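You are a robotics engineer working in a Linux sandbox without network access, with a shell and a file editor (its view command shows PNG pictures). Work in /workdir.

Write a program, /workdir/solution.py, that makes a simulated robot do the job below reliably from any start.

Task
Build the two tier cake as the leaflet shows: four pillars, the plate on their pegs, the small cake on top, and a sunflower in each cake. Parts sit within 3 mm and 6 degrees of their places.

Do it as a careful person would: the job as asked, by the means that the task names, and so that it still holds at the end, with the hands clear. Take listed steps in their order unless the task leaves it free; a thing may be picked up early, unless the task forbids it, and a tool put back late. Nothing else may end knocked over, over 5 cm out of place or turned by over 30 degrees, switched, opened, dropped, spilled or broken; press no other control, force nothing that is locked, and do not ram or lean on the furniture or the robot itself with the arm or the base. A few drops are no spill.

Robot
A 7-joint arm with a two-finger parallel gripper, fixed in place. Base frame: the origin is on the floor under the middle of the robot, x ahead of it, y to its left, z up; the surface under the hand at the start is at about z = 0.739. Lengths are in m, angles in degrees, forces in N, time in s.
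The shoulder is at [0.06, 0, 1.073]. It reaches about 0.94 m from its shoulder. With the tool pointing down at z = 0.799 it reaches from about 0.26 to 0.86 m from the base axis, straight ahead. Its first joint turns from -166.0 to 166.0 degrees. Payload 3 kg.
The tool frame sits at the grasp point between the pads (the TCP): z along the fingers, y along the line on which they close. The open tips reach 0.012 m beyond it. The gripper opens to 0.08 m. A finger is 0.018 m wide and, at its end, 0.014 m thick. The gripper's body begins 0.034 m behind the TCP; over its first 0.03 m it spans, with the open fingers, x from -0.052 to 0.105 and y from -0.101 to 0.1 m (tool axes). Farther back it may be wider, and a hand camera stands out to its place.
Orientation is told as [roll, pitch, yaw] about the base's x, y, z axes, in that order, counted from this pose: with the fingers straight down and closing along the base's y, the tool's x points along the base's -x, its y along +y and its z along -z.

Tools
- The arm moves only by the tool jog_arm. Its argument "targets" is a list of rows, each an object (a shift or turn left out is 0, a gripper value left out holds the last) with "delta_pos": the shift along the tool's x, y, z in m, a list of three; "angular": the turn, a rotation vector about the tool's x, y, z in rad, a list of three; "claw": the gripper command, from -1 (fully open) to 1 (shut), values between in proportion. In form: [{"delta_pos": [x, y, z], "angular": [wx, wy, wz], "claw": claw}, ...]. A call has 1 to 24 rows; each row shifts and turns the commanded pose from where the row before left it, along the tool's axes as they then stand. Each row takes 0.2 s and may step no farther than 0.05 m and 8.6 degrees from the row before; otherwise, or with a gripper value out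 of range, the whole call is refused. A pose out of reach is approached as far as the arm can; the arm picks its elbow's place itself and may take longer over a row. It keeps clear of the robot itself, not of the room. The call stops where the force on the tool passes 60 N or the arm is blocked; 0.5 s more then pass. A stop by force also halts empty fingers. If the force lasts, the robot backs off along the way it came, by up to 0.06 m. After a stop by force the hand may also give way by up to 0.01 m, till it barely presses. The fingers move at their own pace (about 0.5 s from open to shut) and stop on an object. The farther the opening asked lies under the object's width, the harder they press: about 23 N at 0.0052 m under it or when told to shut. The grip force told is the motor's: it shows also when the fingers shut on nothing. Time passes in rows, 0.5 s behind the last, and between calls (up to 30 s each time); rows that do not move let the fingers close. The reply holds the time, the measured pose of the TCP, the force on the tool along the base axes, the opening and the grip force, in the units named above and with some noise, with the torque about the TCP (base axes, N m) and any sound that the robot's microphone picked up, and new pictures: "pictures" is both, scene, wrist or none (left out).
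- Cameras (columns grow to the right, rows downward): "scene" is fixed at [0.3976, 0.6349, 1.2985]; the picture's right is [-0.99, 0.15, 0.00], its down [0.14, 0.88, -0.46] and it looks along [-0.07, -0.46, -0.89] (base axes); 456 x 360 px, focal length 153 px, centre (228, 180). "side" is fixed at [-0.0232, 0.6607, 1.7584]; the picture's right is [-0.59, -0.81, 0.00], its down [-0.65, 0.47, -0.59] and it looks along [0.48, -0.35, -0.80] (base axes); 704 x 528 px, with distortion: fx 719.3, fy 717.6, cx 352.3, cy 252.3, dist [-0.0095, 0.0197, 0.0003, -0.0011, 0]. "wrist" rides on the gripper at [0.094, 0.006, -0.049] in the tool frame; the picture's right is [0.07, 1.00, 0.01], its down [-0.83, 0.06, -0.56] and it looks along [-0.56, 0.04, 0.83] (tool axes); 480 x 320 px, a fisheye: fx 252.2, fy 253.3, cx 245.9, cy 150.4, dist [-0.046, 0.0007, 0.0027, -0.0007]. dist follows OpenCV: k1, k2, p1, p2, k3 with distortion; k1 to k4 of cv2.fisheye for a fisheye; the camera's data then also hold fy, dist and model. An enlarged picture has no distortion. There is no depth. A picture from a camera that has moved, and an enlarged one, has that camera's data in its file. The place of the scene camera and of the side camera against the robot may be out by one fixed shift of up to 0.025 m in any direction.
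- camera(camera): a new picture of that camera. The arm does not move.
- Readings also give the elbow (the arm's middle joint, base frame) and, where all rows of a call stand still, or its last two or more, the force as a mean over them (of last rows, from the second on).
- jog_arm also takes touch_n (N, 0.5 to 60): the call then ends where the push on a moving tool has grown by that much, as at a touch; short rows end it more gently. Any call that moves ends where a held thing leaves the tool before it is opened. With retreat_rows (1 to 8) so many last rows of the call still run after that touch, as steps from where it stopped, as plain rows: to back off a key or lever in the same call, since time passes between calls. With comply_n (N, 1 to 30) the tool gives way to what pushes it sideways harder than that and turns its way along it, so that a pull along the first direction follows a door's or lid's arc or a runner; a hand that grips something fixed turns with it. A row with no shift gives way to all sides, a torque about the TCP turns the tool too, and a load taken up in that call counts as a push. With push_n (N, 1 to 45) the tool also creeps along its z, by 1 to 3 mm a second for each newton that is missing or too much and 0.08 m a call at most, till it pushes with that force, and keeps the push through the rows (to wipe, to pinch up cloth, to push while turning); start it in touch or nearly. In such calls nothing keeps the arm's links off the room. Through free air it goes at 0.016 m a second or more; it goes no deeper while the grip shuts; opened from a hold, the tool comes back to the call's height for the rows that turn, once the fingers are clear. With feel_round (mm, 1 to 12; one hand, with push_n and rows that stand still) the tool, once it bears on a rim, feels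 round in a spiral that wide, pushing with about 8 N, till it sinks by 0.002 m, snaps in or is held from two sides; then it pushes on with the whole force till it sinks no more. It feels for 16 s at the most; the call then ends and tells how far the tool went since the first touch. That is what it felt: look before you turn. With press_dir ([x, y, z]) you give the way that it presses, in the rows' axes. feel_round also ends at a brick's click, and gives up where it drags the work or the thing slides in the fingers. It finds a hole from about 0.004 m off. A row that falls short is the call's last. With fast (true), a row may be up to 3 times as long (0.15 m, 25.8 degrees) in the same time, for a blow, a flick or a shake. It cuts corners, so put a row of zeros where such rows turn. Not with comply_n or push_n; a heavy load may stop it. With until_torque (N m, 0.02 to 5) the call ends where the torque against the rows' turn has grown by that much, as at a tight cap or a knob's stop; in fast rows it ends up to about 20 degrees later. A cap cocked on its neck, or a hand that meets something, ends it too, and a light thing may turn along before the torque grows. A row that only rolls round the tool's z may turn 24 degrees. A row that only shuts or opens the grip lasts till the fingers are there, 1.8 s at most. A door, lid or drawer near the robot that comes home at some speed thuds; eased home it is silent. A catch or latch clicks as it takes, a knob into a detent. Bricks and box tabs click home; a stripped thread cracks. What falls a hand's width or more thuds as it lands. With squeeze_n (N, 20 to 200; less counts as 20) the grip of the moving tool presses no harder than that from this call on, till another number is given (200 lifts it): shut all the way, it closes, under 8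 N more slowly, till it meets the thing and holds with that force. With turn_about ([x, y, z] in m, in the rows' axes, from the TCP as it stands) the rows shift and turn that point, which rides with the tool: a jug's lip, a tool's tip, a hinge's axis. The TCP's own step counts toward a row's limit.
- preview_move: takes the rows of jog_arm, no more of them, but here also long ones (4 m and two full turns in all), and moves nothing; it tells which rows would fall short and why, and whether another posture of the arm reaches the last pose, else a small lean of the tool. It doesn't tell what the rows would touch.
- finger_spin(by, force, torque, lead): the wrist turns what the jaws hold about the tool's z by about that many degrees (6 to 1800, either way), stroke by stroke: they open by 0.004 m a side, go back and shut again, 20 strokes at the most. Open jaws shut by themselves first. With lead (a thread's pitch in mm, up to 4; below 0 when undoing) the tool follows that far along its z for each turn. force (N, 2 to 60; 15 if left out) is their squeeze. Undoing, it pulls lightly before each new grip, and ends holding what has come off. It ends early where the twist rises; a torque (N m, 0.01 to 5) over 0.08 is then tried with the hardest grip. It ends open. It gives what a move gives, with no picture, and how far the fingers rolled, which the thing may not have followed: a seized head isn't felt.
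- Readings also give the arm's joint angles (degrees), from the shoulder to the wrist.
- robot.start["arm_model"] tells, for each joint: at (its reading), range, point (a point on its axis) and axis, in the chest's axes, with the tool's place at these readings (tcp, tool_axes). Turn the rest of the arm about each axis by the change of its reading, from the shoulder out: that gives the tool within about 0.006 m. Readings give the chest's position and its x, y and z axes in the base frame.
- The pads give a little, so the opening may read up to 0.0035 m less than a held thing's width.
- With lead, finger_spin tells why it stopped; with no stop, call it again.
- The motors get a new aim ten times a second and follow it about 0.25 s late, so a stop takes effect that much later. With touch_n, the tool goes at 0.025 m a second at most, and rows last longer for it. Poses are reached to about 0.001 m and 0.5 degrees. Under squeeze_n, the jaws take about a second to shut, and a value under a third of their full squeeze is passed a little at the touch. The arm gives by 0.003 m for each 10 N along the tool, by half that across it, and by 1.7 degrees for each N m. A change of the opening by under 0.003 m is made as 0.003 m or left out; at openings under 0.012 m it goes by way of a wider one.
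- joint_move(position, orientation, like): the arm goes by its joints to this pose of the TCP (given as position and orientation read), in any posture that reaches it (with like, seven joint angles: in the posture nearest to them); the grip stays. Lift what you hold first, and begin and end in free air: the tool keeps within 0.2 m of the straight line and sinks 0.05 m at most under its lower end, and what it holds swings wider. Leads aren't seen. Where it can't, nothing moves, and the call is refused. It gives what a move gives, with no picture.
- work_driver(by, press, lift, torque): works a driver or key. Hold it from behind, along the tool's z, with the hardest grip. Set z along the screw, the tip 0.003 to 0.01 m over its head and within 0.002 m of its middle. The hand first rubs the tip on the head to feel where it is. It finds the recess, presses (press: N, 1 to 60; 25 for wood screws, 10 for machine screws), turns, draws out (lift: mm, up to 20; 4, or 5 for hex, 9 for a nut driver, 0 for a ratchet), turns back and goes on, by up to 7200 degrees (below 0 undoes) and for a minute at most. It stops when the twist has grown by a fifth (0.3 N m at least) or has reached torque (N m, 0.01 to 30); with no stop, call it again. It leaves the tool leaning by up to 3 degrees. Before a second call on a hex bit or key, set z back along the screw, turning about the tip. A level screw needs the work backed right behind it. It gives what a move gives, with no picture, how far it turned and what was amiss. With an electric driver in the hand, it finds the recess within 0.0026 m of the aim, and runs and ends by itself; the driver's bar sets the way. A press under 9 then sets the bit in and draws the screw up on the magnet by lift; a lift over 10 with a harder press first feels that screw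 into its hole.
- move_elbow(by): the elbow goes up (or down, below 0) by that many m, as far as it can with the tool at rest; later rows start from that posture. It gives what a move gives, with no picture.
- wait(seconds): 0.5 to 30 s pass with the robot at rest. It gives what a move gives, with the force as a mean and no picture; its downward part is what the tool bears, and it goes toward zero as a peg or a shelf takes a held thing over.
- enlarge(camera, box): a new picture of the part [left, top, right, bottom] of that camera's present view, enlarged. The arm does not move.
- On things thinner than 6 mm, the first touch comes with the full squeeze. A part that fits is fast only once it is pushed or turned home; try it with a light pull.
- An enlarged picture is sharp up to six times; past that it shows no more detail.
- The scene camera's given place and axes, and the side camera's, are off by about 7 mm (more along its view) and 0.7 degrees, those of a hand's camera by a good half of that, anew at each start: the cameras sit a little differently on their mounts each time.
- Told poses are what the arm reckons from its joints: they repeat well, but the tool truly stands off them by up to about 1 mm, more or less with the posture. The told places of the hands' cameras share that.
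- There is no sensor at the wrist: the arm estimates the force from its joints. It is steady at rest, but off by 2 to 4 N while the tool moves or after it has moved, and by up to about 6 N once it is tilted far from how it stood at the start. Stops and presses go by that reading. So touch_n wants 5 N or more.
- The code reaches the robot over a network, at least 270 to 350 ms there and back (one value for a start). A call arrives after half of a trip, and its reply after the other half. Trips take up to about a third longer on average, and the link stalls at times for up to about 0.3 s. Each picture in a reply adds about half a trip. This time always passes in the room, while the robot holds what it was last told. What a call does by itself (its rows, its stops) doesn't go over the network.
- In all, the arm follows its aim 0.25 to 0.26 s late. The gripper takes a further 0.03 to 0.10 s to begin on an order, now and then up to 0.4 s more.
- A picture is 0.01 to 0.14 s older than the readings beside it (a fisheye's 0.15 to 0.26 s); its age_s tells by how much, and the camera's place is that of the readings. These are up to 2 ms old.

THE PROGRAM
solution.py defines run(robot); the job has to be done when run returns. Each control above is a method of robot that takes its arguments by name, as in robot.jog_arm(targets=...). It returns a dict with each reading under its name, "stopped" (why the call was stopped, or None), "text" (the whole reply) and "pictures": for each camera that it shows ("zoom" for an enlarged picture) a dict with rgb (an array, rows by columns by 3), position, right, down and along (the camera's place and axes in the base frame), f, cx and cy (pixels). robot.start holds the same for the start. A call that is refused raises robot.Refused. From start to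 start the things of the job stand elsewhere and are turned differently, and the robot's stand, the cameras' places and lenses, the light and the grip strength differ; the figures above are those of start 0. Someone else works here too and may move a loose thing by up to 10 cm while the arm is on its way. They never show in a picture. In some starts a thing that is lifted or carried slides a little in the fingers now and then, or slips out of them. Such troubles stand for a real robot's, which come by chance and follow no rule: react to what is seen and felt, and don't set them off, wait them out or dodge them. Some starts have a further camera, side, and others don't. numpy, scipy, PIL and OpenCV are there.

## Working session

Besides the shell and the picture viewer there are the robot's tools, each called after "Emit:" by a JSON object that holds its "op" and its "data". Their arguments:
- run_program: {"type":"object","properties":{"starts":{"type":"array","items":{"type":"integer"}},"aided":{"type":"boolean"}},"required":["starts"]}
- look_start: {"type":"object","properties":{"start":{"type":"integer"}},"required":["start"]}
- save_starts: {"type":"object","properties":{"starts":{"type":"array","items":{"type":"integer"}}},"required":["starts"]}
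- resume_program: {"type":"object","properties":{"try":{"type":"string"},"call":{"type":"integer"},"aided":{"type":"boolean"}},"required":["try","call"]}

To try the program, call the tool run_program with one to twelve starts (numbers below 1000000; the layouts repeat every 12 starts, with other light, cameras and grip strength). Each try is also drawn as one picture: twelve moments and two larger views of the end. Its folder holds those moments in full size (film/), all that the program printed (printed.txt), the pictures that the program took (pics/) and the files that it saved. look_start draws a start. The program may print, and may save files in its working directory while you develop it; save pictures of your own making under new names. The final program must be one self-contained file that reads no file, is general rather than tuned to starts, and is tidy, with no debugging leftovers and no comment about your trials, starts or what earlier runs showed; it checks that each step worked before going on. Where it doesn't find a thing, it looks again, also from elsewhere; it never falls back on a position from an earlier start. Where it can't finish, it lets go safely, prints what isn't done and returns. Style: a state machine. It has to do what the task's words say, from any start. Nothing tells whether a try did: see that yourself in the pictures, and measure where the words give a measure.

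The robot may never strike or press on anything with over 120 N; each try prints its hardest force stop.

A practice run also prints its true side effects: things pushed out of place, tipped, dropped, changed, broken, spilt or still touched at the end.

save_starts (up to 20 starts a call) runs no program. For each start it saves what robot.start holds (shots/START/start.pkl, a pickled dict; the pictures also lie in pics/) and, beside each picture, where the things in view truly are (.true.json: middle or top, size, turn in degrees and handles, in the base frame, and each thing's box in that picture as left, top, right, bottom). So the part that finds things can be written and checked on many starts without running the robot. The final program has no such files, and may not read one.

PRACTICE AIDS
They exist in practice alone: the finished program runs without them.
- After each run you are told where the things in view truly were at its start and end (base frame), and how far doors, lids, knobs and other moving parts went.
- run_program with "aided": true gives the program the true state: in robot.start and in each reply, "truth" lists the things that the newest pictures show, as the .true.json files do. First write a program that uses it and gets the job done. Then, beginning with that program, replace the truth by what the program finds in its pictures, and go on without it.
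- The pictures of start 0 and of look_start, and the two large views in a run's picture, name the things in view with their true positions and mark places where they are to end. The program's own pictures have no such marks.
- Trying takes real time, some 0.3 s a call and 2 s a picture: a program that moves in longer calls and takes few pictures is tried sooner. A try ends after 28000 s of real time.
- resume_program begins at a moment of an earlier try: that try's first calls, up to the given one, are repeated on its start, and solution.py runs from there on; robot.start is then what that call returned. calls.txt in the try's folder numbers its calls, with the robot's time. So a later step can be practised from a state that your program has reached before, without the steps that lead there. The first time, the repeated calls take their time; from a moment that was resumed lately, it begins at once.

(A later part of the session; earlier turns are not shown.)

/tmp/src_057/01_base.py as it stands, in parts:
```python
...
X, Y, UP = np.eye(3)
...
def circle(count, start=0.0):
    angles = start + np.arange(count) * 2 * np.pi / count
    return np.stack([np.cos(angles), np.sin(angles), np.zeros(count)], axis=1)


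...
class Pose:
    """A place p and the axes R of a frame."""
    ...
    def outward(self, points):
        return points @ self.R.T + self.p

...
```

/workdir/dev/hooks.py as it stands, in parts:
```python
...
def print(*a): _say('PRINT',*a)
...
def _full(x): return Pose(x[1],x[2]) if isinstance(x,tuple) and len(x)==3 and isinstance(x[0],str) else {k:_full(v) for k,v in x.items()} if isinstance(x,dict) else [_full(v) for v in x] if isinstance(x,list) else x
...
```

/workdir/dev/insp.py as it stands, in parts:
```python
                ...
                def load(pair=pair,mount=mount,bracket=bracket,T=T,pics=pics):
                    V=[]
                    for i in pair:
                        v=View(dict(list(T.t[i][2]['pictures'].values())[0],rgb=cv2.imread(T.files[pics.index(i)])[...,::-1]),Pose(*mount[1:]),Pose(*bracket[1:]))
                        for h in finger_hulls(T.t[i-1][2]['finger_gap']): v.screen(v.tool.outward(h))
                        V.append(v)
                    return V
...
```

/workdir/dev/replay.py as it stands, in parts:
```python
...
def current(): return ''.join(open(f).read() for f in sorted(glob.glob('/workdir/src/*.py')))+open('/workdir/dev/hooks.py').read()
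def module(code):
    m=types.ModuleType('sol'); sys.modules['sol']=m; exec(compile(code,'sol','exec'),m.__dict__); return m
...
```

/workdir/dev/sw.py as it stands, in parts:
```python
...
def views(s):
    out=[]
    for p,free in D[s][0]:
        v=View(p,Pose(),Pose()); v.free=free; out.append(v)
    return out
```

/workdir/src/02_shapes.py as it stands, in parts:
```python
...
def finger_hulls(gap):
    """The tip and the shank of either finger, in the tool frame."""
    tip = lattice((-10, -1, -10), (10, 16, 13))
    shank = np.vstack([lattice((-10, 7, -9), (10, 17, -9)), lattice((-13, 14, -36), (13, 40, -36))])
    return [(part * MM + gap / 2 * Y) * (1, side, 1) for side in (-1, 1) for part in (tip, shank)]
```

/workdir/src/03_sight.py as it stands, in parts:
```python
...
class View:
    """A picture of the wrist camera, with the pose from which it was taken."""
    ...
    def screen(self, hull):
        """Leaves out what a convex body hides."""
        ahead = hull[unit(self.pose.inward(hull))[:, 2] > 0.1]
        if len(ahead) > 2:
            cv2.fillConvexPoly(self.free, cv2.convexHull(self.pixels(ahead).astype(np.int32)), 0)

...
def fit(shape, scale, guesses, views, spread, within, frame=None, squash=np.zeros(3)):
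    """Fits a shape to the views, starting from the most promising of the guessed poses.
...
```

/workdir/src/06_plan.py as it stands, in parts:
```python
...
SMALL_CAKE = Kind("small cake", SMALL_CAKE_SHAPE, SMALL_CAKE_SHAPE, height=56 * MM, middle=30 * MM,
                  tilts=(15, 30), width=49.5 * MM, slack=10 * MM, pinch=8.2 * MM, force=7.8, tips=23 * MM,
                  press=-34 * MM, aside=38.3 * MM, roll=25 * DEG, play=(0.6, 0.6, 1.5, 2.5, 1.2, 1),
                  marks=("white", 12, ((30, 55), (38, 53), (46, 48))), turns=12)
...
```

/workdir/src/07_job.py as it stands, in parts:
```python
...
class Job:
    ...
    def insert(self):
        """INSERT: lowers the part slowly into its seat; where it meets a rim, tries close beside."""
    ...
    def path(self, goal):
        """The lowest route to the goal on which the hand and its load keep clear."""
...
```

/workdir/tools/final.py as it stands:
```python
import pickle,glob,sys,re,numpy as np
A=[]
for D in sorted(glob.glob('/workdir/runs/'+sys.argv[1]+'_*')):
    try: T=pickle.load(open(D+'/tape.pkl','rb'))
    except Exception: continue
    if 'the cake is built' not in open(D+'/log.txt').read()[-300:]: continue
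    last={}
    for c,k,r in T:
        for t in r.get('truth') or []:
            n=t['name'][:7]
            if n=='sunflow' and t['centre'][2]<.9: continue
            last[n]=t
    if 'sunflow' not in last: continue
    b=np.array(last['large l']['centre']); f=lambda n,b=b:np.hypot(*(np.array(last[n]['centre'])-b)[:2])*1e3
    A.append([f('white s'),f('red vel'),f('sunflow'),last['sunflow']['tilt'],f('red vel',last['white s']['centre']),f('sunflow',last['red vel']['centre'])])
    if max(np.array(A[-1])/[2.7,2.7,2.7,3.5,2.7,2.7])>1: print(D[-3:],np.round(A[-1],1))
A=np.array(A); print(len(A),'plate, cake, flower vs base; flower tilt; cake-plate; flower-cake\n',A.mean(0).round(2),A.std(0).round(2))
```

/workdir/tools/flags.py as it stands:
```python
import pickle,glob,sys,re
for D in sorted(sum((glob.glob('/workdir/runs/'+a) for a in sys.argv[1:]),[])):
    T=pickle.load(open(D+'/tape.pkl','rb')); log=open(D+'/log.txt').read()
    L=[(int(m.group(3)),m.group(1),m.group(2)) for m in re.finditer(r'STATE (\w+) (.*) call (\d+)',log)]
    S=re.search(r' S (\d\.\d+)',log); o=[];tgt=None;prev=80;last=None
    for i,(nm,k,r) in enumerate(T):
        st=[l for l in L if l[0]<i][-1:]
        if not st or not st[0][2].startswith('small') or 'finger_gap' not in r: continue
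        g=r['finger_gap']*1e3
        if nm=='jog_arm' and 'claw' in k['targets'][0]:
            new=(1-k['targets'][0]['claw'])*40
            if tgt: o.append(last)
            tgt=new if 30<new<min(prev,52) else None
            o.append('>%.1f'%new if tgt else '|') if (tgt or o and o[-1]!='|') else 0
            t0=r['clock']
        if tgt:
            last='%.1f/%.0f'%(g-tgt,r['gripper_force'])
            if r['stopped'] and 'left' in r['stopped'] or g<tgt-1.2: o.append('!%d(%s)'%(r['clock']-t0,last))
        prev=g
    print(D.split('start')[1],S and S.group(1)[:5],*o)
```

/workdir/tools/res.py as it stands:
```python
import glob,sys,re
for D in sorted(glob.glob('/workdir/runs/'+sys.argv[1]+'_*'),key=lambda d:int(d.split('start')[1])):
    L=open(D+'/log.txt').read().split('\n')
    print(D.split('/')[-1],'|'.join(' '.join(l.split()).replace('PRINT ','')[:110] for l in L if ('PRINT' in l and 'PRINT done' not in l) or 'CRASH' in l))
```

Emit:
{"op": "run_program", "data": {"starts": [148,149,150,151,152,153,154,155,156,157,158,159], "aided": true}}

```text
start 148: the program ran to its end; ended at 1122 s after 633 calls; force stops 0; side effects: none; picture: runs/067_start148/film.png
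truly, at the start (base frame, m): large lemon ring cake middle [0.342, 0.462, 0.779], turned -9.0 degrees; white cake pillar middle [0.063, 0.554, 0.786], turned -100.0 degrees; white cake pillar middle [0.102, 0.587, 0.786], turned -93.0 degrees; white cake pillar middle [0.142, 0.62, 0.786], turned -42.0 degrees; white cake pillar middle [0.181, 0.653, 0.786], turned 56.0 degrees; sunflower pick middle [-0.078, 0.668, 0.757], turned 119.0 degrees; white separator plate middle [0.629, 0.292, 0.75], turned -54.0 degrees; red velvet top tier middle [0.505, 0.143, 0.788], turned -23.0 degrees; sunflower pick middle [0.095, 0.822, 0.757], turned 95.0 degrees; round riser middle [0.51, 0.135, 0.747], turned -48.0 degrees
truly, at the end (base frame, m): large lemon ring cake middle [0.342, 0.462, 0.779], turned -9.0 degrees; white cake pillar middle [0.392, 0.498, 0.842], turned -140.0 degrees; white cake pillar middle [0.306, 0.512, 0.842], turned -117.0 degrees; white cake pillar middle [0.378, 0.412, 0.842], turned -84.0 degrees; white cake pillar middle [0.292, 0.426, 0.842], turned 47.0 degrees; sunflower pick middle [0.343, 0.462, 0.818], turned 128.0 degrees; white separator plate middle [0.342, 0.462, 0.901], turned -9.0 degrees; red velvet top tier middle [0.344, 0.461, 0.918], turned 12.0 degrees; sunflower pick middle [0.342, 0.462, 0.937], turned -93.0 degrees

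start 149: the program ran to its end; ended at 879 s after 522 calls; force stops 0; side effects: none; picture: runs/067_start149/film.png
truly, at the start (base frame, m): large lemon ring cake middle [0.56, 0.161, 0.785], turned -82.0 degrees; white cake pillar middle [0.422, 0.411, 0.792], turned -175.0 degrees; white cake pillar middle [0.47, 0.39, 0.792], turned 141.0 degrees; white cake pillar middle [0.518, 0.369, 0.792], turned -17.0 degrees; white cake pillar middle [0.566, 0.349, 0.792], turned 94.0 degrees; sunflower pick middle [0.484, 0.63, 0.763], turned -163.0 degrees; white separator plate middle [0.608, -0.203, 0.756], turned 174.0 degrees; red velvet top tier middle [0.374, -0.219, 0.795], turned -65.0 degrees; sunflower pick middle [0.686, 0.495, 0.763], turned 14.0 degrees; round riser middle [0.393, -0.21, 0.752], turned -79.0 degrees; leaflet middle [0.844, -0.107, 0.876], turned -90.0 degrees
truly, at the end (base frame, m): large lemon ring cake middle [0.56, 0.161, 0.785], turned -82.0 degrees; white cake pillar middle [0.598, 0.212, 0.849], turned 163.0 degrees; white cake pillar middle [0.51, 0.199, 0.849], turned 119.0 degrees; white cake pillar middle [0.61, 0.124, 0.849], turned -58.0 degrees; white cake pillar middle [0.522, 0.112, 0.849], turned -48.0 degrees; sunflower pick middle [0.561, 0.162, 0.825], turned 160.0 degrees; white separator plate middle [0.56, 0.162, 0.91], turned -172.0 degrees; red velvet top tier middle [0.559, 0.162, 0.926], turned -42.0 degrees; sunflower pick middle [0.561, 0.162, 0.947], turned -127.0 degrees

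start 150: the program ran to its end; ended at 750 s after 448 calls; force stops 0; side effects: none; picture: runs/067_start150/film.png
truly, at the start (base frame, m): large lemon ring cake middle [0.436, 0.236, 0.782], turned -172.0 degrees; white cake pillar middle [0.415, 0.485, 0.789], turned -175.0 degrees; white cake pillar middle [0.467, 0.491, 0.789], turned 3.0 degrees; white cake pillar middle [0.519, 0.497, 0.789], turned 46.0 degrees; white cake pillar middle [0.571, 0.502, 0.789], turned 15.0 degrees; sunflower pick middle [0.4, 0.672, 0.76], turned 160.0 degrees; white separator plate middle [0.549, -0.029, 0.753], turned 33.0 degrees; red velvet top tier middle [0.396, -0.114, 0.792], turned 161.0 degrees; sunflower pick middle [0.596, 0.668, 0.754], turned -124.0 degrees
truly, at the end (base frame, m): large lemon ring cake middle [0.436, 0.236, 0.782], turned -172.0 degrees; white cake pillar middle [0.473, 0.286, 0.846], turned 164.0 degrees; white cake pillar middle [0.386, 0.273, 0.846], turned -4.0 degrees; white cake pillar middle [0.486, 0.197, 0.846], turned 24.0 degrees; white cake pillar middle [0.398, 0.185, 0.846], turned -7.0 degrees; sunflower pick middle [0.436, 0.235, 0.822], turned 139.0 degrees; white separator plate middle [0.436, 0.236, 0.907], turned 98.0 degrees; red velvet top tier middle [0.437, 0.234, 0.923], turned -147.0 degrees; sunflower pick middle [0.436, 0.235, 0.944], turned 88.0 degrees

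start 151: the program ran to its end; ended at 796 s after 460 calls; force stops 0; side effects: none; picture: runs/067_start151/film.png
truly, at the start (base frame, m): large lemon ring cake middle [0.566, -0.349, 0.788], turned -128.0 degrees; white cake pillar middle [0.647, -0.092, 0.795], turned -64.0 degrees; white cake pillar middle [0.686, -0.131, 0.795], turned 144.0 degrees; white cake pillar middle [0.725, -0.169, 0.795], turned 120.0 degrees; white cake pillar middle [0.764, -0.208, 0.795], turned 52.0 degrees; sunflower pick middle [0.812, 0.024, 0.765], turned 153.0 degrees; white separator plate middle [0.37, -0.57, 0.758], turned -139.0 degrees; red velvet top tier middle [0.23, -0.453, 0.796], turned -80.0 degrees; sunflower pick middle [0.942, -0.121, 0.765], turned 17.0 degrees; round riser middle [0.208, -0.456, 0.752], turned -100.0 degrees
truly, at the end (base frame, m): large lemon ring cake middle [0.566, -0.349, 0.788], turned -128.0 degrees; white cake pillar middle [0.632, -0.341, 0.855], turned -72.0 degrees; white cake pillar middle [0.558, -0.285, 0.855], turned 121.0 degrees; white cake pillar middle [0.574, -0.415, 0.855], turned 98.0 degrees; white cake pillar middle [0.5, -0.358, 0.855], turned 31.0 degrees; sunflower pick middle [0.567, -0.35, 0.83], turned 107.0 degrees; white separator plate middle [0.566, -0.35, 0.919], turned -128.0 degrees; red velvet top tier middle [0.566, -0.349, 0.936], turned -38.0 degrees; sunflower pick middle [0.566, -0.35, 0.958], turned 141.0 degrees

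start 152: the program ran to its end; ended at 1101 s after 614 calls; force stops 0; side effects: none; picture: runs/067_start152/film.png
truly, at the start (base frame, m): large lemon ring cake middle [0.514, 0.272, 0.792], turned -135.0 degrees; white cake pillar middle [0.293, 0.404, 0.799], turned -131.0 degrees; white cake pillar middle [0.333, 0.437, 0.799], turned 141.0 degrees; white cake pillar middle [0.372, 0.47, 0.799], turned 125.0 degrees; white cake pillar middle [0.412, 0.503, 0.799], turned 166.0 degrees; sunflower pick middle [0.171, 0.545, 0.775], turned 42.0 degrees; white separator plate middle [0.792, 0.126, 0.764], turned -57.0 degrees; red velvet top tier middle [0.598, 0.046, 0.802], turned 180.0 degrees; sunflower pick middle [0.493, 0.665, 0.771], turned -103.0 degrees; flower block middle [0.197, 0.519, 0.764], turned -19.0 degrees; pillar block middle [0.353, 0.453, 0.764], turned -50.0 degrees
truly, at the end (base frame, m): large lemon ring cake middle [0.514, 0.273, 0.792], turned -135.0 degrees; white cake pillar middle [0.576, 0.272, 0.855], turned -164.0 degrees; white cake pillar middle [0.515, 0.334, 0.855], turned 107.0 degrees; white cake pillar middle [0.514, 0.211, 0.855], turned 93.0 degrees; white cake pillar middle [0.453, 0.273, 0.855], turned 135.0 degrees; sunflower pick middle [0.515, 0.273, 0.832], turned -90.0 degrees; white separator plate middle [0.515, 0.272, 0.916], turned -46.0 degrees; red velvet top tier middle [0.514, 0.273, 0.931], turned -136.0 degrees; sunflower pick middle [0.516, 0.272, 0.952], turned 111.0 degrees

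start 153: the program ran to its end; ended at 940 s after 547 calls; force stops 0; side effects: none; picture: runs/067_start153/film.png
truly, at the start (base frame, m): large lemon ring cake middle [0.595, 0.141, 0.784], turned -98.0 degrees; white cake pillar middle [0.393, 0.366, 0.79], turned -67.0 degrees; white cake pillar middle [0.443, 0.359, 0.79], turned -132.0 degrees; white cake pillar middle [0.494, 0.352, 0.79], turned 30.0 degrees; white cake pillar middle [0.544, 0.344, 0.79], turned -17.0 degrees; sunflower pick middle [0.376, 0.478, 0.762], turned -104.0 degrees; white separator plate middle [0.636, -0.137, 0.755], turned -81.0 degrees; red velvet top tier middle [0.447, -0.283, 0.794], turned -56.0 degrees; sunflower pick middle [0.695, 0.581, 0.762], turned -8.0 degrees; round riser middle [0.449, -0.261, 0.752], turned -48.0 degrees
truly, at the end (base frame, m): large lemon ring cake middle [0.595, 0.141, 0.784], turned -98.0 degrees; white cake pillar middle [0.644, 0.178, 0.846], turned -89.0 degrees; white cake pillar middle [0.558, 0.189, 0.846], turned -144.0 degrees; white cake pillar middle [0.632, 0.092, 0.846], turned -6.0 degrees; white cake pillar middle [0.546, 0.103, 0.846], turned -38.0 degrees; sunflower pick middle [0.595, 0.141, 0.823], turned -169.0 degrees; white separator plate middle [0.595, 0.14, 0.906], turned -8.0 degrees; red velvet top tier middle [0.595, 0.139, 0.921], turned -16.0 degrees; sunflower pick middle [0.595, 0.141, 0.941], turned 154.0 degrees

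start 154: the program ran to its end; ended at 783 s after 442 calls; force stops 0; side effects: none; picture: runs/067_start154/film.png
truly, at the start (base frame, m): large lemon ring cake middle [0.577, 0.217, 0.786], turned -110.0 degrees; white cake pillar middle [0.467, 0.437, 0.793], turned 42.0 degrees; white cake pillar middle [0.52, 0.439, 0.793], turned 103.0 degrees; white cake pillar middle [0.574, 0.441, 0.793], turned 85.0 degrees; white cake pillar middle [0.627, 0.443, 0.793], turned -151.0 degrees; sunflower pick middle [0.481, 0.674, 0.764], turned 177.0 degrees; white separator plate middle [0.608, -0.086, 0.757], turned 100.0 degrees; red velvet top tier middle [0.42, -0.135, 0.794], turned 103.0 degrees; sunflower pick middle [0.693, 0.633, 0.764], turned 162.0 degrees; round riser middle [0.43, -0.142, 0.752], turned -98.0 degrees; pillar block middle [0.547, 0.44, 0.757], turned -88.0 degrees
truly, at the end (base frame, m): large lemon ring cake middle [0.578, 0.216, 0.786], turned -110.0 degrees; white cake pillar middle [0.636, 0.243, 0.851], turned 22.0 degrees; white cake pillar middle [0.551, 0.274, 0.851], turned 97.0 degrees; white cake pillar middle [0.605, 0.158, 0.851], turned 50.0 degrees; white cake pillar middle [0.52, 0.189, 0.851], turned -172.0 degrees; sunflower pick middle [0.578, 0.216, 0.827], turned 23.0 degrees; white separator plate middle [0.578, 0.216, 0.914], turned 159.0 degrees; red velvet top tier middle [0.577, 0.217, 0.93], turned 146.0 degrees; sunflower pick middle [0.578, 0.215, 0.951], turned -24.0 degrees

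start 155: the program ran to its end; ended at 1060 s after 616 calls; force stops 0; side effects: none; picture: runs/067_start155/film.png
truly, at the start (base frame, m): large lemon ring cake middle [0.525, 0.382, 0.791], turned 50.0 degrees; white cake pillar middle [0.333, 0.538, 0.798], turned -14.0 degrees; white cake pillar middle [0.372, 0.577, 0.798], turned 149.0 degrees; white cake pillar middle [0.41, 0.616, 0.798], turned 171.0 degrees; white cake pillar middle [0.448, 0.655, 0.798], turned -81.0 degrees; sunflower pick middle [0.19, 0.596, 0.773], turned 93.0 degrees; white separator plate middle [0.808, 0.196, 0.761], turned -56.0 degrees; red velvet top tier middle [0.682, 0.059, 0.799], turned -51.0 degrees; sunflower pick middle [0.363, 0.776, 0.768], turned 156.0 degrees
truly, at the end (base frame, m): large lemon ring cake middle [0.525, 0.382, 0.791], turned 50.0 degrees; white cake pillar middle [0.589, 0.388, 0.858], turned -39.0 degrees; white cake pillar middle [0.519, 0.448, 0.858], turned 138.0 degrees; white cake pillar middle [0.53, 0.318, 0.858], turned 143.0 degrees; white cake pillar middle [0.459, 0.377, 0.858], turned -105.0 degrees; sunflower pick middle [0.524, 0.382, 0.833], turned 56.0 degrees; white separator plate middle [0.524, 0.383, 0.921], turned -40.0 degrees; red velvet top tier middle [0.524, 0.381, 0.938], turned -18.0 degrees; sunflower pick middle [0.523, 0.383, 0.959], turned -28.0 degrees

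start 156: the program ran to its end; ended at 976 s after 551 calls; force stops 0; side effects: none; picture: runs/067_start156/film.png
truly, at the start (base frame, m): large lemon ring cake middle [0.454, 0.202, 0.789], turned -96.0 degrees; white cake pillar middle [0.306, 0.417, 0.796], turned 109.0 degrees; white cake pillar middle [0.358, 0.433, 0.796], turned -37.0 degrees; white cake pillar middle [0.41, 0.448, 0.796], turned -4.0 degrees; white cake pillar middle [0.462, 0.464, 0.796], turned 155.0 degrees; sunflower pick middle [0.585, 0.542, 0.766], turned 171.0 degrees; white separator plate middle [0.575, -0.087, 0.759], turned -82.0 degrees; red velvet top tier middle [0.386, -0.138, 0.797], turned 104.0 degrees; sunflower pick middle [0.571, 0.72, 0.766], turned -130.0 degrees; pillar block middle [0.384, 0.441, 0.759], turned -73.0 degrees; flower block middle [0.447, 0.612, 0.759], turned -89.0 degrees
truly, at the end (base frame, m): large lemon ring cake middle [0.454, 0.202, 0.789], turned -96.0 degrees; white cake pillar middle [0.504, 0.244, 0.855], turned 64.0 degrees; white cake pillar middle [0.413, 0.254, 0.855], turned -60.0 degrees; white cake pillar middle [0.494, 0.152, 0.855], turned -28.0 degrees; white cake pillar middle [0.403, 0.162, 0.855], turned 122.0 degrees; sunflower pick middle [0.454, 0.203, 0.83], turned 172.0 degrees; white separator plate middle [0.453, 0.204, 0.919], turned -96.0 degrees; red velvet top tier middle [0.454, 0.202, 0.935], turned 142.0 degrees; sunflower pick middle [0.453, 0.203, 0.957], turned 28.0 degrees

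start 157: the program ran to its end; ended at 757 s after 444 calls; force stops 0; side effects: none; picture: runs/067_start157/film.png
truly, at the start (base frame, m): large lemon ring cake middle [0.258, 0.486, 0.792], turned -120.0 degrees; white cake pillar middle [0.016, 0.559, 0.799], turned 161.0 degrees; white cake pillar middle [0.043, 0.603, 0.799], turned -120.0 degrees; white cake pillar middle [0.071, 0.647, 0.799], turned 130.0 degrees; white cake pillar middle [0.098, 0.691, 0.799], turned 61.0 degrees; sunflower pick middle [-0.081, 0.785, 0.771], turned 35.0 degrees; white separator plate middle [0.593, 0.377, 0.764], turned -36.0 degrees; red velvet top tier middle [0.416, 0.163, 0.801], turned 147.0 degrees; sunflower pick middle [0.218, 0.854, 0.771], turned 47.0 degrees; round riser middle [0.425, 0.184, 0.76], turned -22.0 degrees
truly, at the end (base frame, m): large lemon ring cake middle [0.259, 0.486, 0.792], turned -120.0 degrees; white cake pillar middle [0.242, 0.546, 0.855], turned 147.0 degrees; white cake pillar middle [0.198, 0.471, 0.855], turned -135.0 degrees; white cake pillar middle [0.318, 0.502, 0.855], turned 100.0 degrees; white cake pillar middle [0.274, 0.427, 0.855], turned 30.0 degrees; sunflower pick middle [0.259, 0.486, 0.832], turned -116.0 degrees; white separator plate middle [0.258, 0.486, 0.915], turned -30.0 degrees; red velvet top tier middle [0.259, 0.486, 0.931], turned 180.0 degrees; sunflower pick middle [0.257, 0.487, 0.951], turned -119.0 degrees

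start 158: the program ran to its end; ended at 745 s after 445 calls; force stops 0; side effects: none; picture: runs/067_start158/film.png
truly, at the start (base frame, m): large lemon ring cake middle [0.326, 0.396, 0.785], turned -67.0 degrees; white cake pillar middle [0.163, 0.547, 0.792], turned 34.0 degrees; white cake pillar middle [0.21, 0.573, 0.792], turned -147.0 degrees; white cake pillar middle [0.256, 0.6, 0.792], turned -168.0 degrees; white cake pillar middle [0.303, 0.626, 0.792], turned 162.0 degrees; sunflower pick middle [-0.034, 0.696, 0.762], turned 100.0 degrees; white separator plate middle [0.664, 0.132, 0.755], turned -113.0 degrees; red velvet top tier middle [0.47, 0.007, 0.793], turned -146.0 degrees; sunflower pick middle [0.07, 0.779, 0.762], turned 13.0 degrees; pillar block middle [0.233, 0.587, 0.755], turned -60.0 degrees; flower block middle [0.095, 0.652, 0.755], turned -52.0 degrees
truly, at the end (base frame, m): large lemon ring cake middle [0.326, 0.396, 0.785], turned -67.0 degrees; white cake pillar middle [0.351, 0.456, 0.85], turned 9.0 degrees; white cake pillar middle [0.266, 0.42, 0.85], turned 157.0 degrees; white cake pillar middle [0.386, 0.372, 0.85], turned 171.0 degrees; white cake pillar middle [0.303, 0.336, 0.85], turned 139.0 degrees; sunflower pick middle [0.327, 0.396, 0.825], turned 62.0 degrees; white separator plate middle [0.326, 0.396, 0.913], turned -67.0 degrees; red velvet top tier middle [0.328, 0.395, 0.929], turned -99.0 degrees; sunflower pick middle [0.326, 0.396, 0.95], turned -24.0 degrees

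start 159: the program ran to its end; ended at 748 s after 449 calls; force stops 0; side effects: none; picture: runs/067_start159/film.png
truly, at the start (base frame, m): large lemon ring cake middle [0.509, 0.147, 0.794], turned -76.0 degrees; white cake pillar middle [0.459, 0.395, 0.801], turned 86.0 degrees; white cake pillar middle [0.512, 0.399, 0.801], turned 40.0 degrees; white cake pillar middle [0.564, 0.404, 0.801], turned -35.0 degrees; white cake pillar middle [0.617, 0.408, 0.801], turned -79.0 degrees; sunflower pick middle [0.422, 0.501, 0.772], turned 175.0 degrees; white separator plate middle [0.621, -0.211, 0.765], turned 88.0 degrees; red velvet top tier middle [0.422, -0.186, 0.804], turned 169.0 degrees; sunflower pick middle [0.691, 0.61, 0.772], turned -104.0 degrees
truly, at the end (base frame, m): large lemon ring cake middle [0.509, 0.147, 0.794], turned -76.0 degrees; white cake pillar middle [0.542, 0.202, 0.859], turned 70.0 degrees; white cake pillar middle [0.455, 0.18, 0.859], turned 23.0 degrees; white cake pillar middle [0.564, 0.115, 0.859], turned -65.0 degrees; white cake pillar middle [0.477, 0.093, 0.859], turned -94.0 degrees; sunflower pick middle [0.51, 0.147, 0.835], turned 119.0 degrees; white separator plate middle [0.509, 0.147, 0.921], turned 104.0 degrees; red velvet top tier middle [0.51, 0.146, 0.938], turned -146.0 degrees; sunflower pick middle [0.509, 0.147, 0.958], turned 48.0 degrees
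```

```bash
cd /workdir && python tools/res.py 067 | cut -c1-400; python tools/flags.py '067_*'; python tools/final.py 067 | cut -c1-200
```

```text
067_start148 166.9 pick: the fingers did not meet the sunflower|1121.4 the cake is built
067_start149 628.8 pick: the arm was stopped: stopped in row 5: the held thing left the tool; the commanded pose is now the|878.6 the cake is built
067_start150 750.0 the cake is built
067_start151 795.7 the cake is built
067_start152 193.6 carry: the arm was stopped: stopped in row 20: the held thing left the tool; the commanded pose is now t|729.7 pick: the arm was stopped: stopped in row 7: the held thing left the tool; the commanded pose is now the|1100.8 the cake is built
067_start153 543.1 pick: the plate is no longer where it was|940.4 the cake is built
067_start154 783.2 the cake is built
067_start155 558.4 pick: the arm was stopped: stopped in row 9: the held thing left the tool; the commanded pose is now the|850.5 carry: the arm was stopped: stopped in row 10: the held thing left the tool; the commanded pose is now t|1059.6 the cake is built
067_start156 185.6 carry: the arm was stopped: stopped in row 8: the held thing left the tool; the commanded pose is now th|975.9 the cake is built
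067_start157 756.7 the cake is built
067_start158 745.0 the cake is built
067_start159 748.0 the cake is built
148 0.979 >40.3 2.5/16 |
149 0.994 >41.0 !5(2.2/0) -0.7/0 | >41.0 1.4/10 |
150 0.998 >41.2 1.0/5 |
151 1.044 >43.5 2.1/14 |
152 0.978 >40.2 1.4/8 |
153 0.972 >40.0 3.2/16 |
154 1.014 >42.0 1.4/11 |
155 1.037 >43.2 3.5/19 |
156 1.034 >43.0 2.6/8 |
157 0.980 >40.3 4.3/16 |
158 1.021 >42.3 0.9/9 |
159 1.011 >41.9 0.9/8 |
12 plate, cake, flower vs base; flower tilt; cake-plate; flower-cake
 [0.76 1.2  1.04 0.   1.6  1.89] [0.72 0.9  0.86 0.   0.53 0.43]
```

```bash
cd /workdir && python dev/cakeset.py c 059 066 067 && cat > dev/e43.py <<'E'
import sys; sys.path.insert(0,'/workdir/dev')
from replay import *
m=module(current()); globals().update({k:v for k,v in m.__dict__.items() if k not in('print','__name__')})
D={d['run']:d for d in pickle.load(open('/workdir/dev/cakeset.pkl','rb')) if d['state']=='verify' and len(d['views'])==2}
for run,d in D.items():
    S=d['d']['scale']; views=[]
    for v in d['views']:
        view=View(dict(v['pic'],rgb=cv2.imread(v['file'])[...,::-1]),_full(d['mount']),_full(d['bracket']))
        for h in finger_hulls(v['gap']): view.screen(view.tool.outward(h))
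        views.append(view)
    t=v['truth']; part=Pose(np.array(t['centre'])-.028*S*UP)
    F=max([fit(SMALL_CAKE.shape,S,[part],views,[2,2,.5,.3,.3,1],8,None,.22*w) for w in circle(3)],key=lambda f:f.quality)
    print(run[:3],run[-3:],'%.3f q%.2f'%(F.sq,F.quality),end=' | ')
E
python dev/e43.py; echo; cat src/*.py > /tmp/final.py; awk 'length>116{print FILENAME": "FNR": "length}' /tmp/final.py; python -m pyflakes /tmp/final.py 2>&1 | head; python -m pycodestyle --max-line-length=120 /tmp/final.py 2>&1 | head -20; grep -n -B3 -A2 '^# ------' /tmp/final.py | cut -c1-70
```

```text
191
059 124 0.062 q0.87 | 059 125 0.002 q0.87 | 059 126 0.004 q0.84 | 059 127 0.004 q0.82 | 059 128 0.003 q0.85 | 059 129 0.006 q0.80 | 059 130 0.004 q0.82 | 059 131 0.006 q0.81 | 059 132 0.003 q0.86 | 059 133 0.005 q0.84 | 059 134 0.005 q0.83 | 059 135 0.005 q0.86 | 066 136 0.007 q0.86 | 066 137 0.004 q0.84 | 066 138 0.014 q0.85 | 066 139 0.003 q0.85 | 066 140 0.005 q0.85 | 066 141 0.008 q0.80 | 066 142 0.005 q0.84 | 066 143 0.004 q0.85 | 066 144 0.003 q0.84 | 066 145 0.006 q0.83 | 066 146 0.004 q0.87 | 066 147 0.003 q0.89 | 067 148 0.027 q0.81 | 067 149 0.003 q0.88 | 067 150 0.002 q0.84 | 067 151 0.003 q0.84 | 067 152 0.003 q0.83 | 067 153 0.005 q0.85 | 067 154 0.011 q0.83 | 067 155 0.005 q0.83 | 067 156 0.003 q0.81 | 067 157 0.004 q0.85 | 067 158 0.004 q0.87 | 067 159 0.003 q0.84 | 
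python3.13: No module named pyflakes
python3.13: No module named pycodestyle
15-from scipy import ndimage
16-from scipy.spatial.transform import Rotation
17-
18:# -----------------------------------------------------------------
19-
20-MM = 0.001
--
118-        return np.arctan2(self.R[1, 0] - self.R[0, 1], self.R[0, 0
119-
120-
121:# ----------------------------------------------------------------
122-# Sizes are those of the nominal kit, in mm; the scale of the kit 
123-
--
262-    return [(part * MM + gap / 2 * Y) * (1, side, 1) for side in (
263-
264-
265:# ----------------------------------------------------------------
266-
267-class View:
--
503-    return replace(ICING, angles=tuple(np.flatnonzero(peaks) * 2 *
504-
505-
506:# ----------------------------------------------------------------
507-
508-def ramp(value, low, high):
--
676-        blocks = ndimage.grey_opening(self.level("thing", 0.035) >
677-        self.fixtures = self.raised(self.table + 0.045 * blocks, l
678-        return flowers, self.pillars(), plates, small_cakes
679:# ----------------------------------------------------------------
680-
681-def stance(pose):
--
862-        return view
863-
864-
865:# ----------------------------------------------------------------
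866-
867-@dataclass(frozen=True, eq=False)
--
1055-        return 10 * (1 - hand / self.MARGINS[-1]) ** 2 + 3 * ramp
1056-
1057-
1058:# ---------------------------------------------------------------
1059-
1060-class Job:
```

```bash
cd /workdir && ls src && tail -c 300 src/04_find.py | cat -A | tail -5 && head -5 src/05*.py && cat mk
```

```text
01_base.py
02_shapes.py
03_sight.py
04_find.py
05_arm.py
06_plan.py
07_job.py
        self.set_aside(leaflet)$
        flowers = self.flowers() + on_cake$
        blocks = ndimage.grey_opening(self.level("thing", 0.035) > 0.45, 5)$
        self.fixtures = self.raised(self.table + 0.045 * blocks, leaflet)$
        return flowers, self.pillars(), plates, small_cakes$
# ---------------------------------------------------------------------------------- arm and eye

def stance(pose):
    """A tool pose as bearing, reach, height, lean (two values) and twist of the wrist."""
    attitude = yaw(-bearing(pose.p)) @ pose.R @ FINGERS_DOWN
#!/bin/bash
cd /workdir; cat src/*.py dev/hooks.py "$@" > solution.py; python -c "import solution"
```

```bash
cd /workdir && printf '\n\n' >> src/04_find.py && cat src/*.py > solution.py && python -c "import solution" && wc -l solution.py && cat > /tmp/unused.py <<'E'
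import ast,re,collections
src=open('/workdir/solution.py').read()
t=ast.parse(src)
names=collections.Counter()
for n in ast.walk(t):
    if isinstance(n,ast.Name) and isinstance(n.ctx,ast.Load): names[n.id]+=1
    if isinstance(n,ast.Attribute) and isinstance(n.ctx,ast.Load): names[n.attr]+=1
    if isinstance(n,ast.Constant) and isinstance(n.value,str): names[n.value]+=1
for n in ast.walk(t):
    if isinstance(n,(ast.FunctionDef,ast.ClassDef)) and not names[n.name] and not n.name.startswith('__'): print('unused def',n.name,n.lineno)
    if isinstance(n,ast.Name) and isinstance(n.ctx,ast.Store) and not names[n.id] and n.id!='_': print('unused name',n.id,n.lineno)
    if isinstance(n,ast.Attribute) and isinstance(n.ctx,ast.Store) and not names[n.attr]: print('unused attr',n.attr,n.lineno)
    if isinstance(n,(ast.Import,ast.ImportFrom)):
        for a in n.names:
            if not names[a.asname or a.name]: print('unused import',a.name)
for f in ast.walk(t):
    if isinstance(f,ast.FunctionDef):
        loads={n.id for n in ast.walk(f) if isinstance(n,ast.Name) and isinstance(n.ctx,ast.Load)}
        for n in ast.walk(f):
            if isinstance(n,ast.Name) and isinstance(n.ctx,ast.Store) and n.id not in loads and n.id!='_': print('local',f.name,n.id,n.lineno)
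        for a in f.args.args:
            if a.arg not in loads and a.arg!='self': print('arg',f.name,a.arg)
E
python /tmp/unused.py; grep -nE "open\(|pickle|truth|imwrite|save|debug|TODO" solution.py
```

```text
1508 solution.py
```

```bash
cd /workdir && cat src/01_base.py src/02_shapes.py
```

```text
"""Builds the two tier cake: sunflower, four pillars, plate, small cake, sunflower.

Everything is measured with the wrist camera. A sweep over the table finds the things roughly by
their colours; their outlines, fitted in enlarged pictures, then give their poses on the table, in
the hand and on the cake. The state machine at the end of the file (class Job) takes each part
through FIND, PICK, CARRY, INSERT, RELEASE and VERIFY, and goes back wherever a check fails.
"""
from contextlib import suppress
from dataclasses import dataclass, replace
from functools import reduce
from itertools import product

import cv2
import numpy as np
from scipy import ndimage
from scipy.spatial.transform import Rotation

# ------------------------------------------------------------------------------------- geometry

MM = 0.001
DEG = np.pi / 180
X, Y, UP = np.eye(3)
FINGERS_DOWN = np.diag([-1.0, 1.0, -1.0])
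SHOULDER = np.array([0.06, 0.0, 1.073])
UPPER_ARM, FOREARM = 0.327, 0.393


class Trouble(Exception):
    """A step did not go as it should."""


def rotation(vector):
    return Rotation.from_rotvec(vector).as_matrix()


def rotation_vector(matrix):
    return Rotation.from_matrix(matrix).as_rotvec()


def yaw(angle):
    c, s = np.cos(angle), np.sin(angle)
    return np.array([[c, -s, 0.0], [s, c, 0.0], [0.0, 0.0, 1.0]])


def norm(vectors):
    return np.linalg.norm(vectors, axis=-1)


def unit(vectors):
    return vectors / (norm(vectors)[..., None] + 1e-12)


def swing(a, b):
    """The shortest turn from direction a to direction b, as a rotation vector."""
    normal = np.cross(a, b)
    return unit(normal) * np.arctan2(norm(normal), a @ b)


def wrap(angle, period=2 * np.pi):
    return (angle + period / 2) % period - period / 2


def bearing(point):
    return np.arctan2(point[1], point[0] - SHOULDER[0])


def reach(point):
    return norm((point - SHOULDER)[:2])


def polar(angle, radius, z):
    return np.array([SHOULDER[0] + radius * np.cos(angle), radius * np.sin(angle), z])


def circle(count, start=0.0):
    angles = start + np.arange(count) * 2 * np.pi / count
    return np.stack([np.cos(angles), np.sin(angles), np.zeros(count)], axis=1)


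def lattice(low, high, step=np.inf):
    """Points that fill a box; its corners alone when no step is given."""
    axes = [np.linspace(a, b, 2 + int(abs(b - a) / step)) for a, b in zip(low, high)]
    return np.stack(np.meshgrid(*axes), axis=-1).reshape(-1, 3)


class Pose:
    """A place p and the axes R of a frame."""

    def __init__(self, p=(0, 0, 0), R=None):
        self.p = np.array(p, float)
        self.R = np.eye(3) if R is None else R

    def __matmul__(self, other):
        return Pose(self.outward(other.p), self.R @ other.R)

    def inverse(self):
        return Pose(-self.p @ self.R, self.R.T)

    def outward(self, points):
        return points @ self.R.T + self.p

    def inward(self, points):
        return (points - self.p) @ self.R

    def shifted(self, by):
        return Pose(self.p + by, self.R)

    @property
    def axis(self):
        return self.R[:, 2]

    @property
    def tilt(self):
        return np.arccos(np.clip(self.R[2, 2], -1, 1))

    @property
    def heading(self):
        return np.arctan2(self.R[1, 0] - self.R[0, 1], self.R[0, 0] + self.R[1, 1])


# --------------------------------------------------------------------------------------- shapes
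# Sizes are those of the nominal kit, in mm; the scale of the kit at hand is measured.

TINTS = {
    "white": lambda r, g, b: 2 * np.minimum(r, b) - np.maximum(r, b),
    "dark": lambda r, g, b: -(r + g) / 2,
    "green": lambda r, g, b: 1.5 * g - r,
    "leaf": lambda r, g, b: g - np.maximum(r, b),
    "yellow": lambda r, g, b: 1.5 * g - b,
    "warm": lambda r, g, b: r - b,
    "red": lambda r, g, b: r - 1.5 * g,
}


@dataclass(frozen=True, eq=False)
class Turned:
    """A solid of revolution that has more of a tint than what lies behind it."""
    profile: tuple               # (radius, height) from the foot up; a single pair is a disc
    tint: str
    shown: tuple = (-999, 999)   # the heights between which its outline counts
    rough: float = 0.0           # how far the true outline strays from the smooth one
    at: Pose = Pose()            # its pose within the thing, in nominal metres
    contrary: float = 0.0        # how much an edge counts with more of the tint outside it

    def corners(self):
        first, last = self.profile[0][1], self.profile[-1][1]
        return np.array([(0, first), *self.profile, (0, last + 1e-3)]).T * MM

    def hull(self):
        return self.at.outward(np.vstack([(r + self.rough) * circle(24) + z * UP
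                                          for r, z in self.profile]) * MM)

    def outline(self, eye):
        """Points of the silhouette seen from the eye, and their outward normals."""
        eye = self.at.inward(eye)
        r, z = self.corners()
        lengths = np.hypot(np.diff(r), np.diff(z))
        out, up = np.diff(z) / lengths, -np.diff(r) / lengths
        pieces = []
        for k in range(1, len(r) - 1):
            ring = circle(int(24 + r[k] / (0.4 * MM)))
            points = r[k] * ring + z[k] * UP
            below, above = out[k - 1] * ring + up[k - 1] * UP, out[k] * ring + up[k] * UP
            rim = ((eye - points) * below).sum(1) * ((eye - points) * above).sum(1) < 0
            across = ring if len(self.profile) == 1 else below + above
            pieces.append((points[rim], np.cross(UP, ring)[rim], across[rim]))
        for k in np.flatnonzero(out > 0.01):
            graze = (r[k] - up[k] * (eye[2] - z[k]) / out[k]) / (norm(eye[:2]) + 1e-9)
            for side in (-1, 1) if abs(graze) < 1 else ():
                way = yaw(np.arctan2(eye[1], eye[0]) + side * np.arccos(graze)) @ X
                a, b = r[k] * way + z[k] * UP, r[k + 1] * way + z[k + 1] * UP
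                points = np.linspace(a, b, 3 + int(lengths[k] / (1.5 * MM)))[1:-1]
                pieces.append(np.broadcast_arrays(points, b - a, out[k] * way + up[k] * UP))
        points, along, across = (np.vstack(column) for column in zip(*pieces))
        normals = unit(np.cross(points - eye, along))
        normals *= np.sign((normals * across).sum(1))[:, None]
        depths = np.linspace(-1, 1, 60)[:, None, None] * np.hypot(r.max(), np.ptp(z))
        rays = points + 0.5 * MM * normals + depths * unit(points - eye)
        covered = (norm(rays[..., :2]) < np.interp(rays[..., 2], z, r, 0, 0)).any(0)
        keep = ~covered & (points[:, 2] > self.shown[0] * MM) & (points[:, 2] < self.shown[1] * MM)
        return self.at.outward(points[keep]), normals[keep] @ self.at.R.T


@dataclass(frozen=True, eq=False)
class Petals(Turned):
    """A ring of eleven pointed petals; the profile runs from a petal's shoulders to its tip."""
    half_width: float = 0.0

    def outline(self, eye):
        (base, low), (tip, high) = self.profile
        ends = np.array([[(base, side * self.half_width, low), (tip, 0, high)] @ yaw(k * 2 * np.pi / 11)
                         for k in range(11) for side in (-1, 1)]) * MM
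        shoulders, tips = self.at.outward(np.repeat(ends, 6, axis=0)).swapaxes(0, 1)
        points = shoulders + np.tile(np.linspace(0, 0.85, 6), len(ends))[:, None] * (tips - shoulders)
        normals = unit(np.cross(points - eye, tips - shoulders))
        normals *= np.sign((normals * (tips - tips.mean(0))).sum(1))[:, None]
        facing = abs(unit(eye - points) @ self.at.axis) > 0.25
        return points[facing], normals[facing]


@dataclass(frozen=True, eq=False)
class Ribs(Turned):
    """Strands of icing that run up along the profile, one at each of the angles."""
    radii: tuple = ()
    angles: tuple = ()

    def outline(self, eye):
        eye, ways = self.at.inward(eye), np.array([[yaw(angle) @ X] for angle in self.angles])
        r, z, radii = ndimage.zoom(np.c_[self.profile, self.radii].T * MM, (1, 4), order=1)[..., None]
        middles = r * ways + z * UP
        along, rays = unit(np.gradient(middles, axis=1)), unit(eye - middles)
        facing = (np.cross(np.cross(UP, ways), along) * rays).sum(2) > 0.4
        normals = np.multiply.outer((-1, 1), unit(np.cross(along, rays)))
        return (self.at.outward(np.vstack((middles + radii * normals)[:, facing])),
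                np.vstack(normals[:, facing]) @ self.at.R.T)


def placed(shape, pose):
    return tuple(replace(solid, at=pose @ solid.at) for solid in shape)


PEG_CIRCLE = 63 * MM * circle(4)


def four(shape):
    return sum((placed(shape, Pose(point)) for point in PEG_CIRCLE), ())


TUBE = (Turned(((11.6, -14), (11.6, -0.3)), "green", shown=(-13, 1)),)
SOCKET = (Turned(((10.1, -3), (10.1, 0)), "white", shown=(-0.5, 1)), Turned(((5, -2),), "dark"))
LARGE_CAKE = TUBE + four(SOCKET)
HEART = (Turned(((17.1, 36.7), (17.1, 46.4), (15.6, 49.3), (12, 50.2), (2, 51.3)), "dark"),)
ROUND_FLOWER = HEART + (Turned(((40.7, 41),), "yellow", rough=3.5),)
FLOWER_SHAPE = HEART + (
    Petals(((40.25, 41.05), (45.15, 42.05)), "yellow", half_width=5),
    Petals(((38.85, 41), (41.75, 41.45)), "yellow", half_width=3.6, at=Pose(R=yaw(np.pi))))
FLOWER_BACK = (Turned(((27.2, 33.3),), "green"),)
FACE_DOWN = Pose(51.3 * MM * UP, rotation(np.pi * X))
STEM = Turned(((4, 2), (4, 33.3), (27.2, 33.3), (27.2, 36.5), (42, 41), (17, 42)), "leaf", shown=(3, 33.5))
WHOLE_PILLAR = (Turned(((3, 0), (4.9, 3), (4.9, 32.3), (10.1, 32.3), (10.1, 35.6), (7.7, 40.5),
                        (7.7, 84), (10.1, 87.5), (10.1, 91.3), (3.7, 91.3), (3.7, 96), (2.8, 97.6)),
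                       "white", contrary=0.6),)
PILLAR_SHAPE = (replace(WHOLE_PILLAR[0], shown=(33, 99)),)
PILLAR_TOP = Turned(((10.1, 91.3),), "white", contrary=1.0)
PLATE_RIM = (Turned(((78.4, 0.5), (78.4, 6)), "white"),)
PLATE_SHAPE = PLATE_RIM + four((Turned(((4.25, 6),), "dark"),)) + (Turned(((3.9, 35),), "dark"),)
SMALL_CAKE_SHAPE = (Turned(((72.7, 0), (72.7, 2.7), (61, 2.7), (63, 25), (55, 45), (36, 56)), "warm",
                           shown=(-1, 2.8)),
                    Turned(((57.3, 2.8), (58.8, 12), (57.5, 22), (54.7, 32), (48.5, 40)), "red",
                           shown=(0, 14), rough=1))
ICING = Ribs(((57.9, 27.5), (55.8, 39.2), (50.3, 47.6), (43.4, 52.2), (35.2, 54.4), (27.5, 53.9)), "white",
             rough=0.5, radii=(5.1, 5, 4.6, 3.9, 3.2, 2.7))
LARGE_CAKE_BODY = Turned(((138, -95), (122, -76), (118, -56), (112, -37), (100, -18), (75, 0)), "warm")
LARGE_CAKE_HEIGHT = 95.3 * MM
LEAFLET = np.vstack([lattice((0.42 * z - 6, -245, z), (185, 245, z)) for z in range(0, 261, 10)]) * MM


def finger_hulls(gap):
    """The tip and the shank of either finger, in the tool frame."""
    tip = lattice((-10, -1, -10), (10, 16, 13))
    shank = np.vstack([lattice((-10, 7, -9), (10, 17, -9)), lattice((-13, 14, -36), (13, 40, -36))])
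    return [(part * MM + gap / 2 * Y) * (1, side, 1) for side in (-1, 1) for part in (tip, shank)]
```

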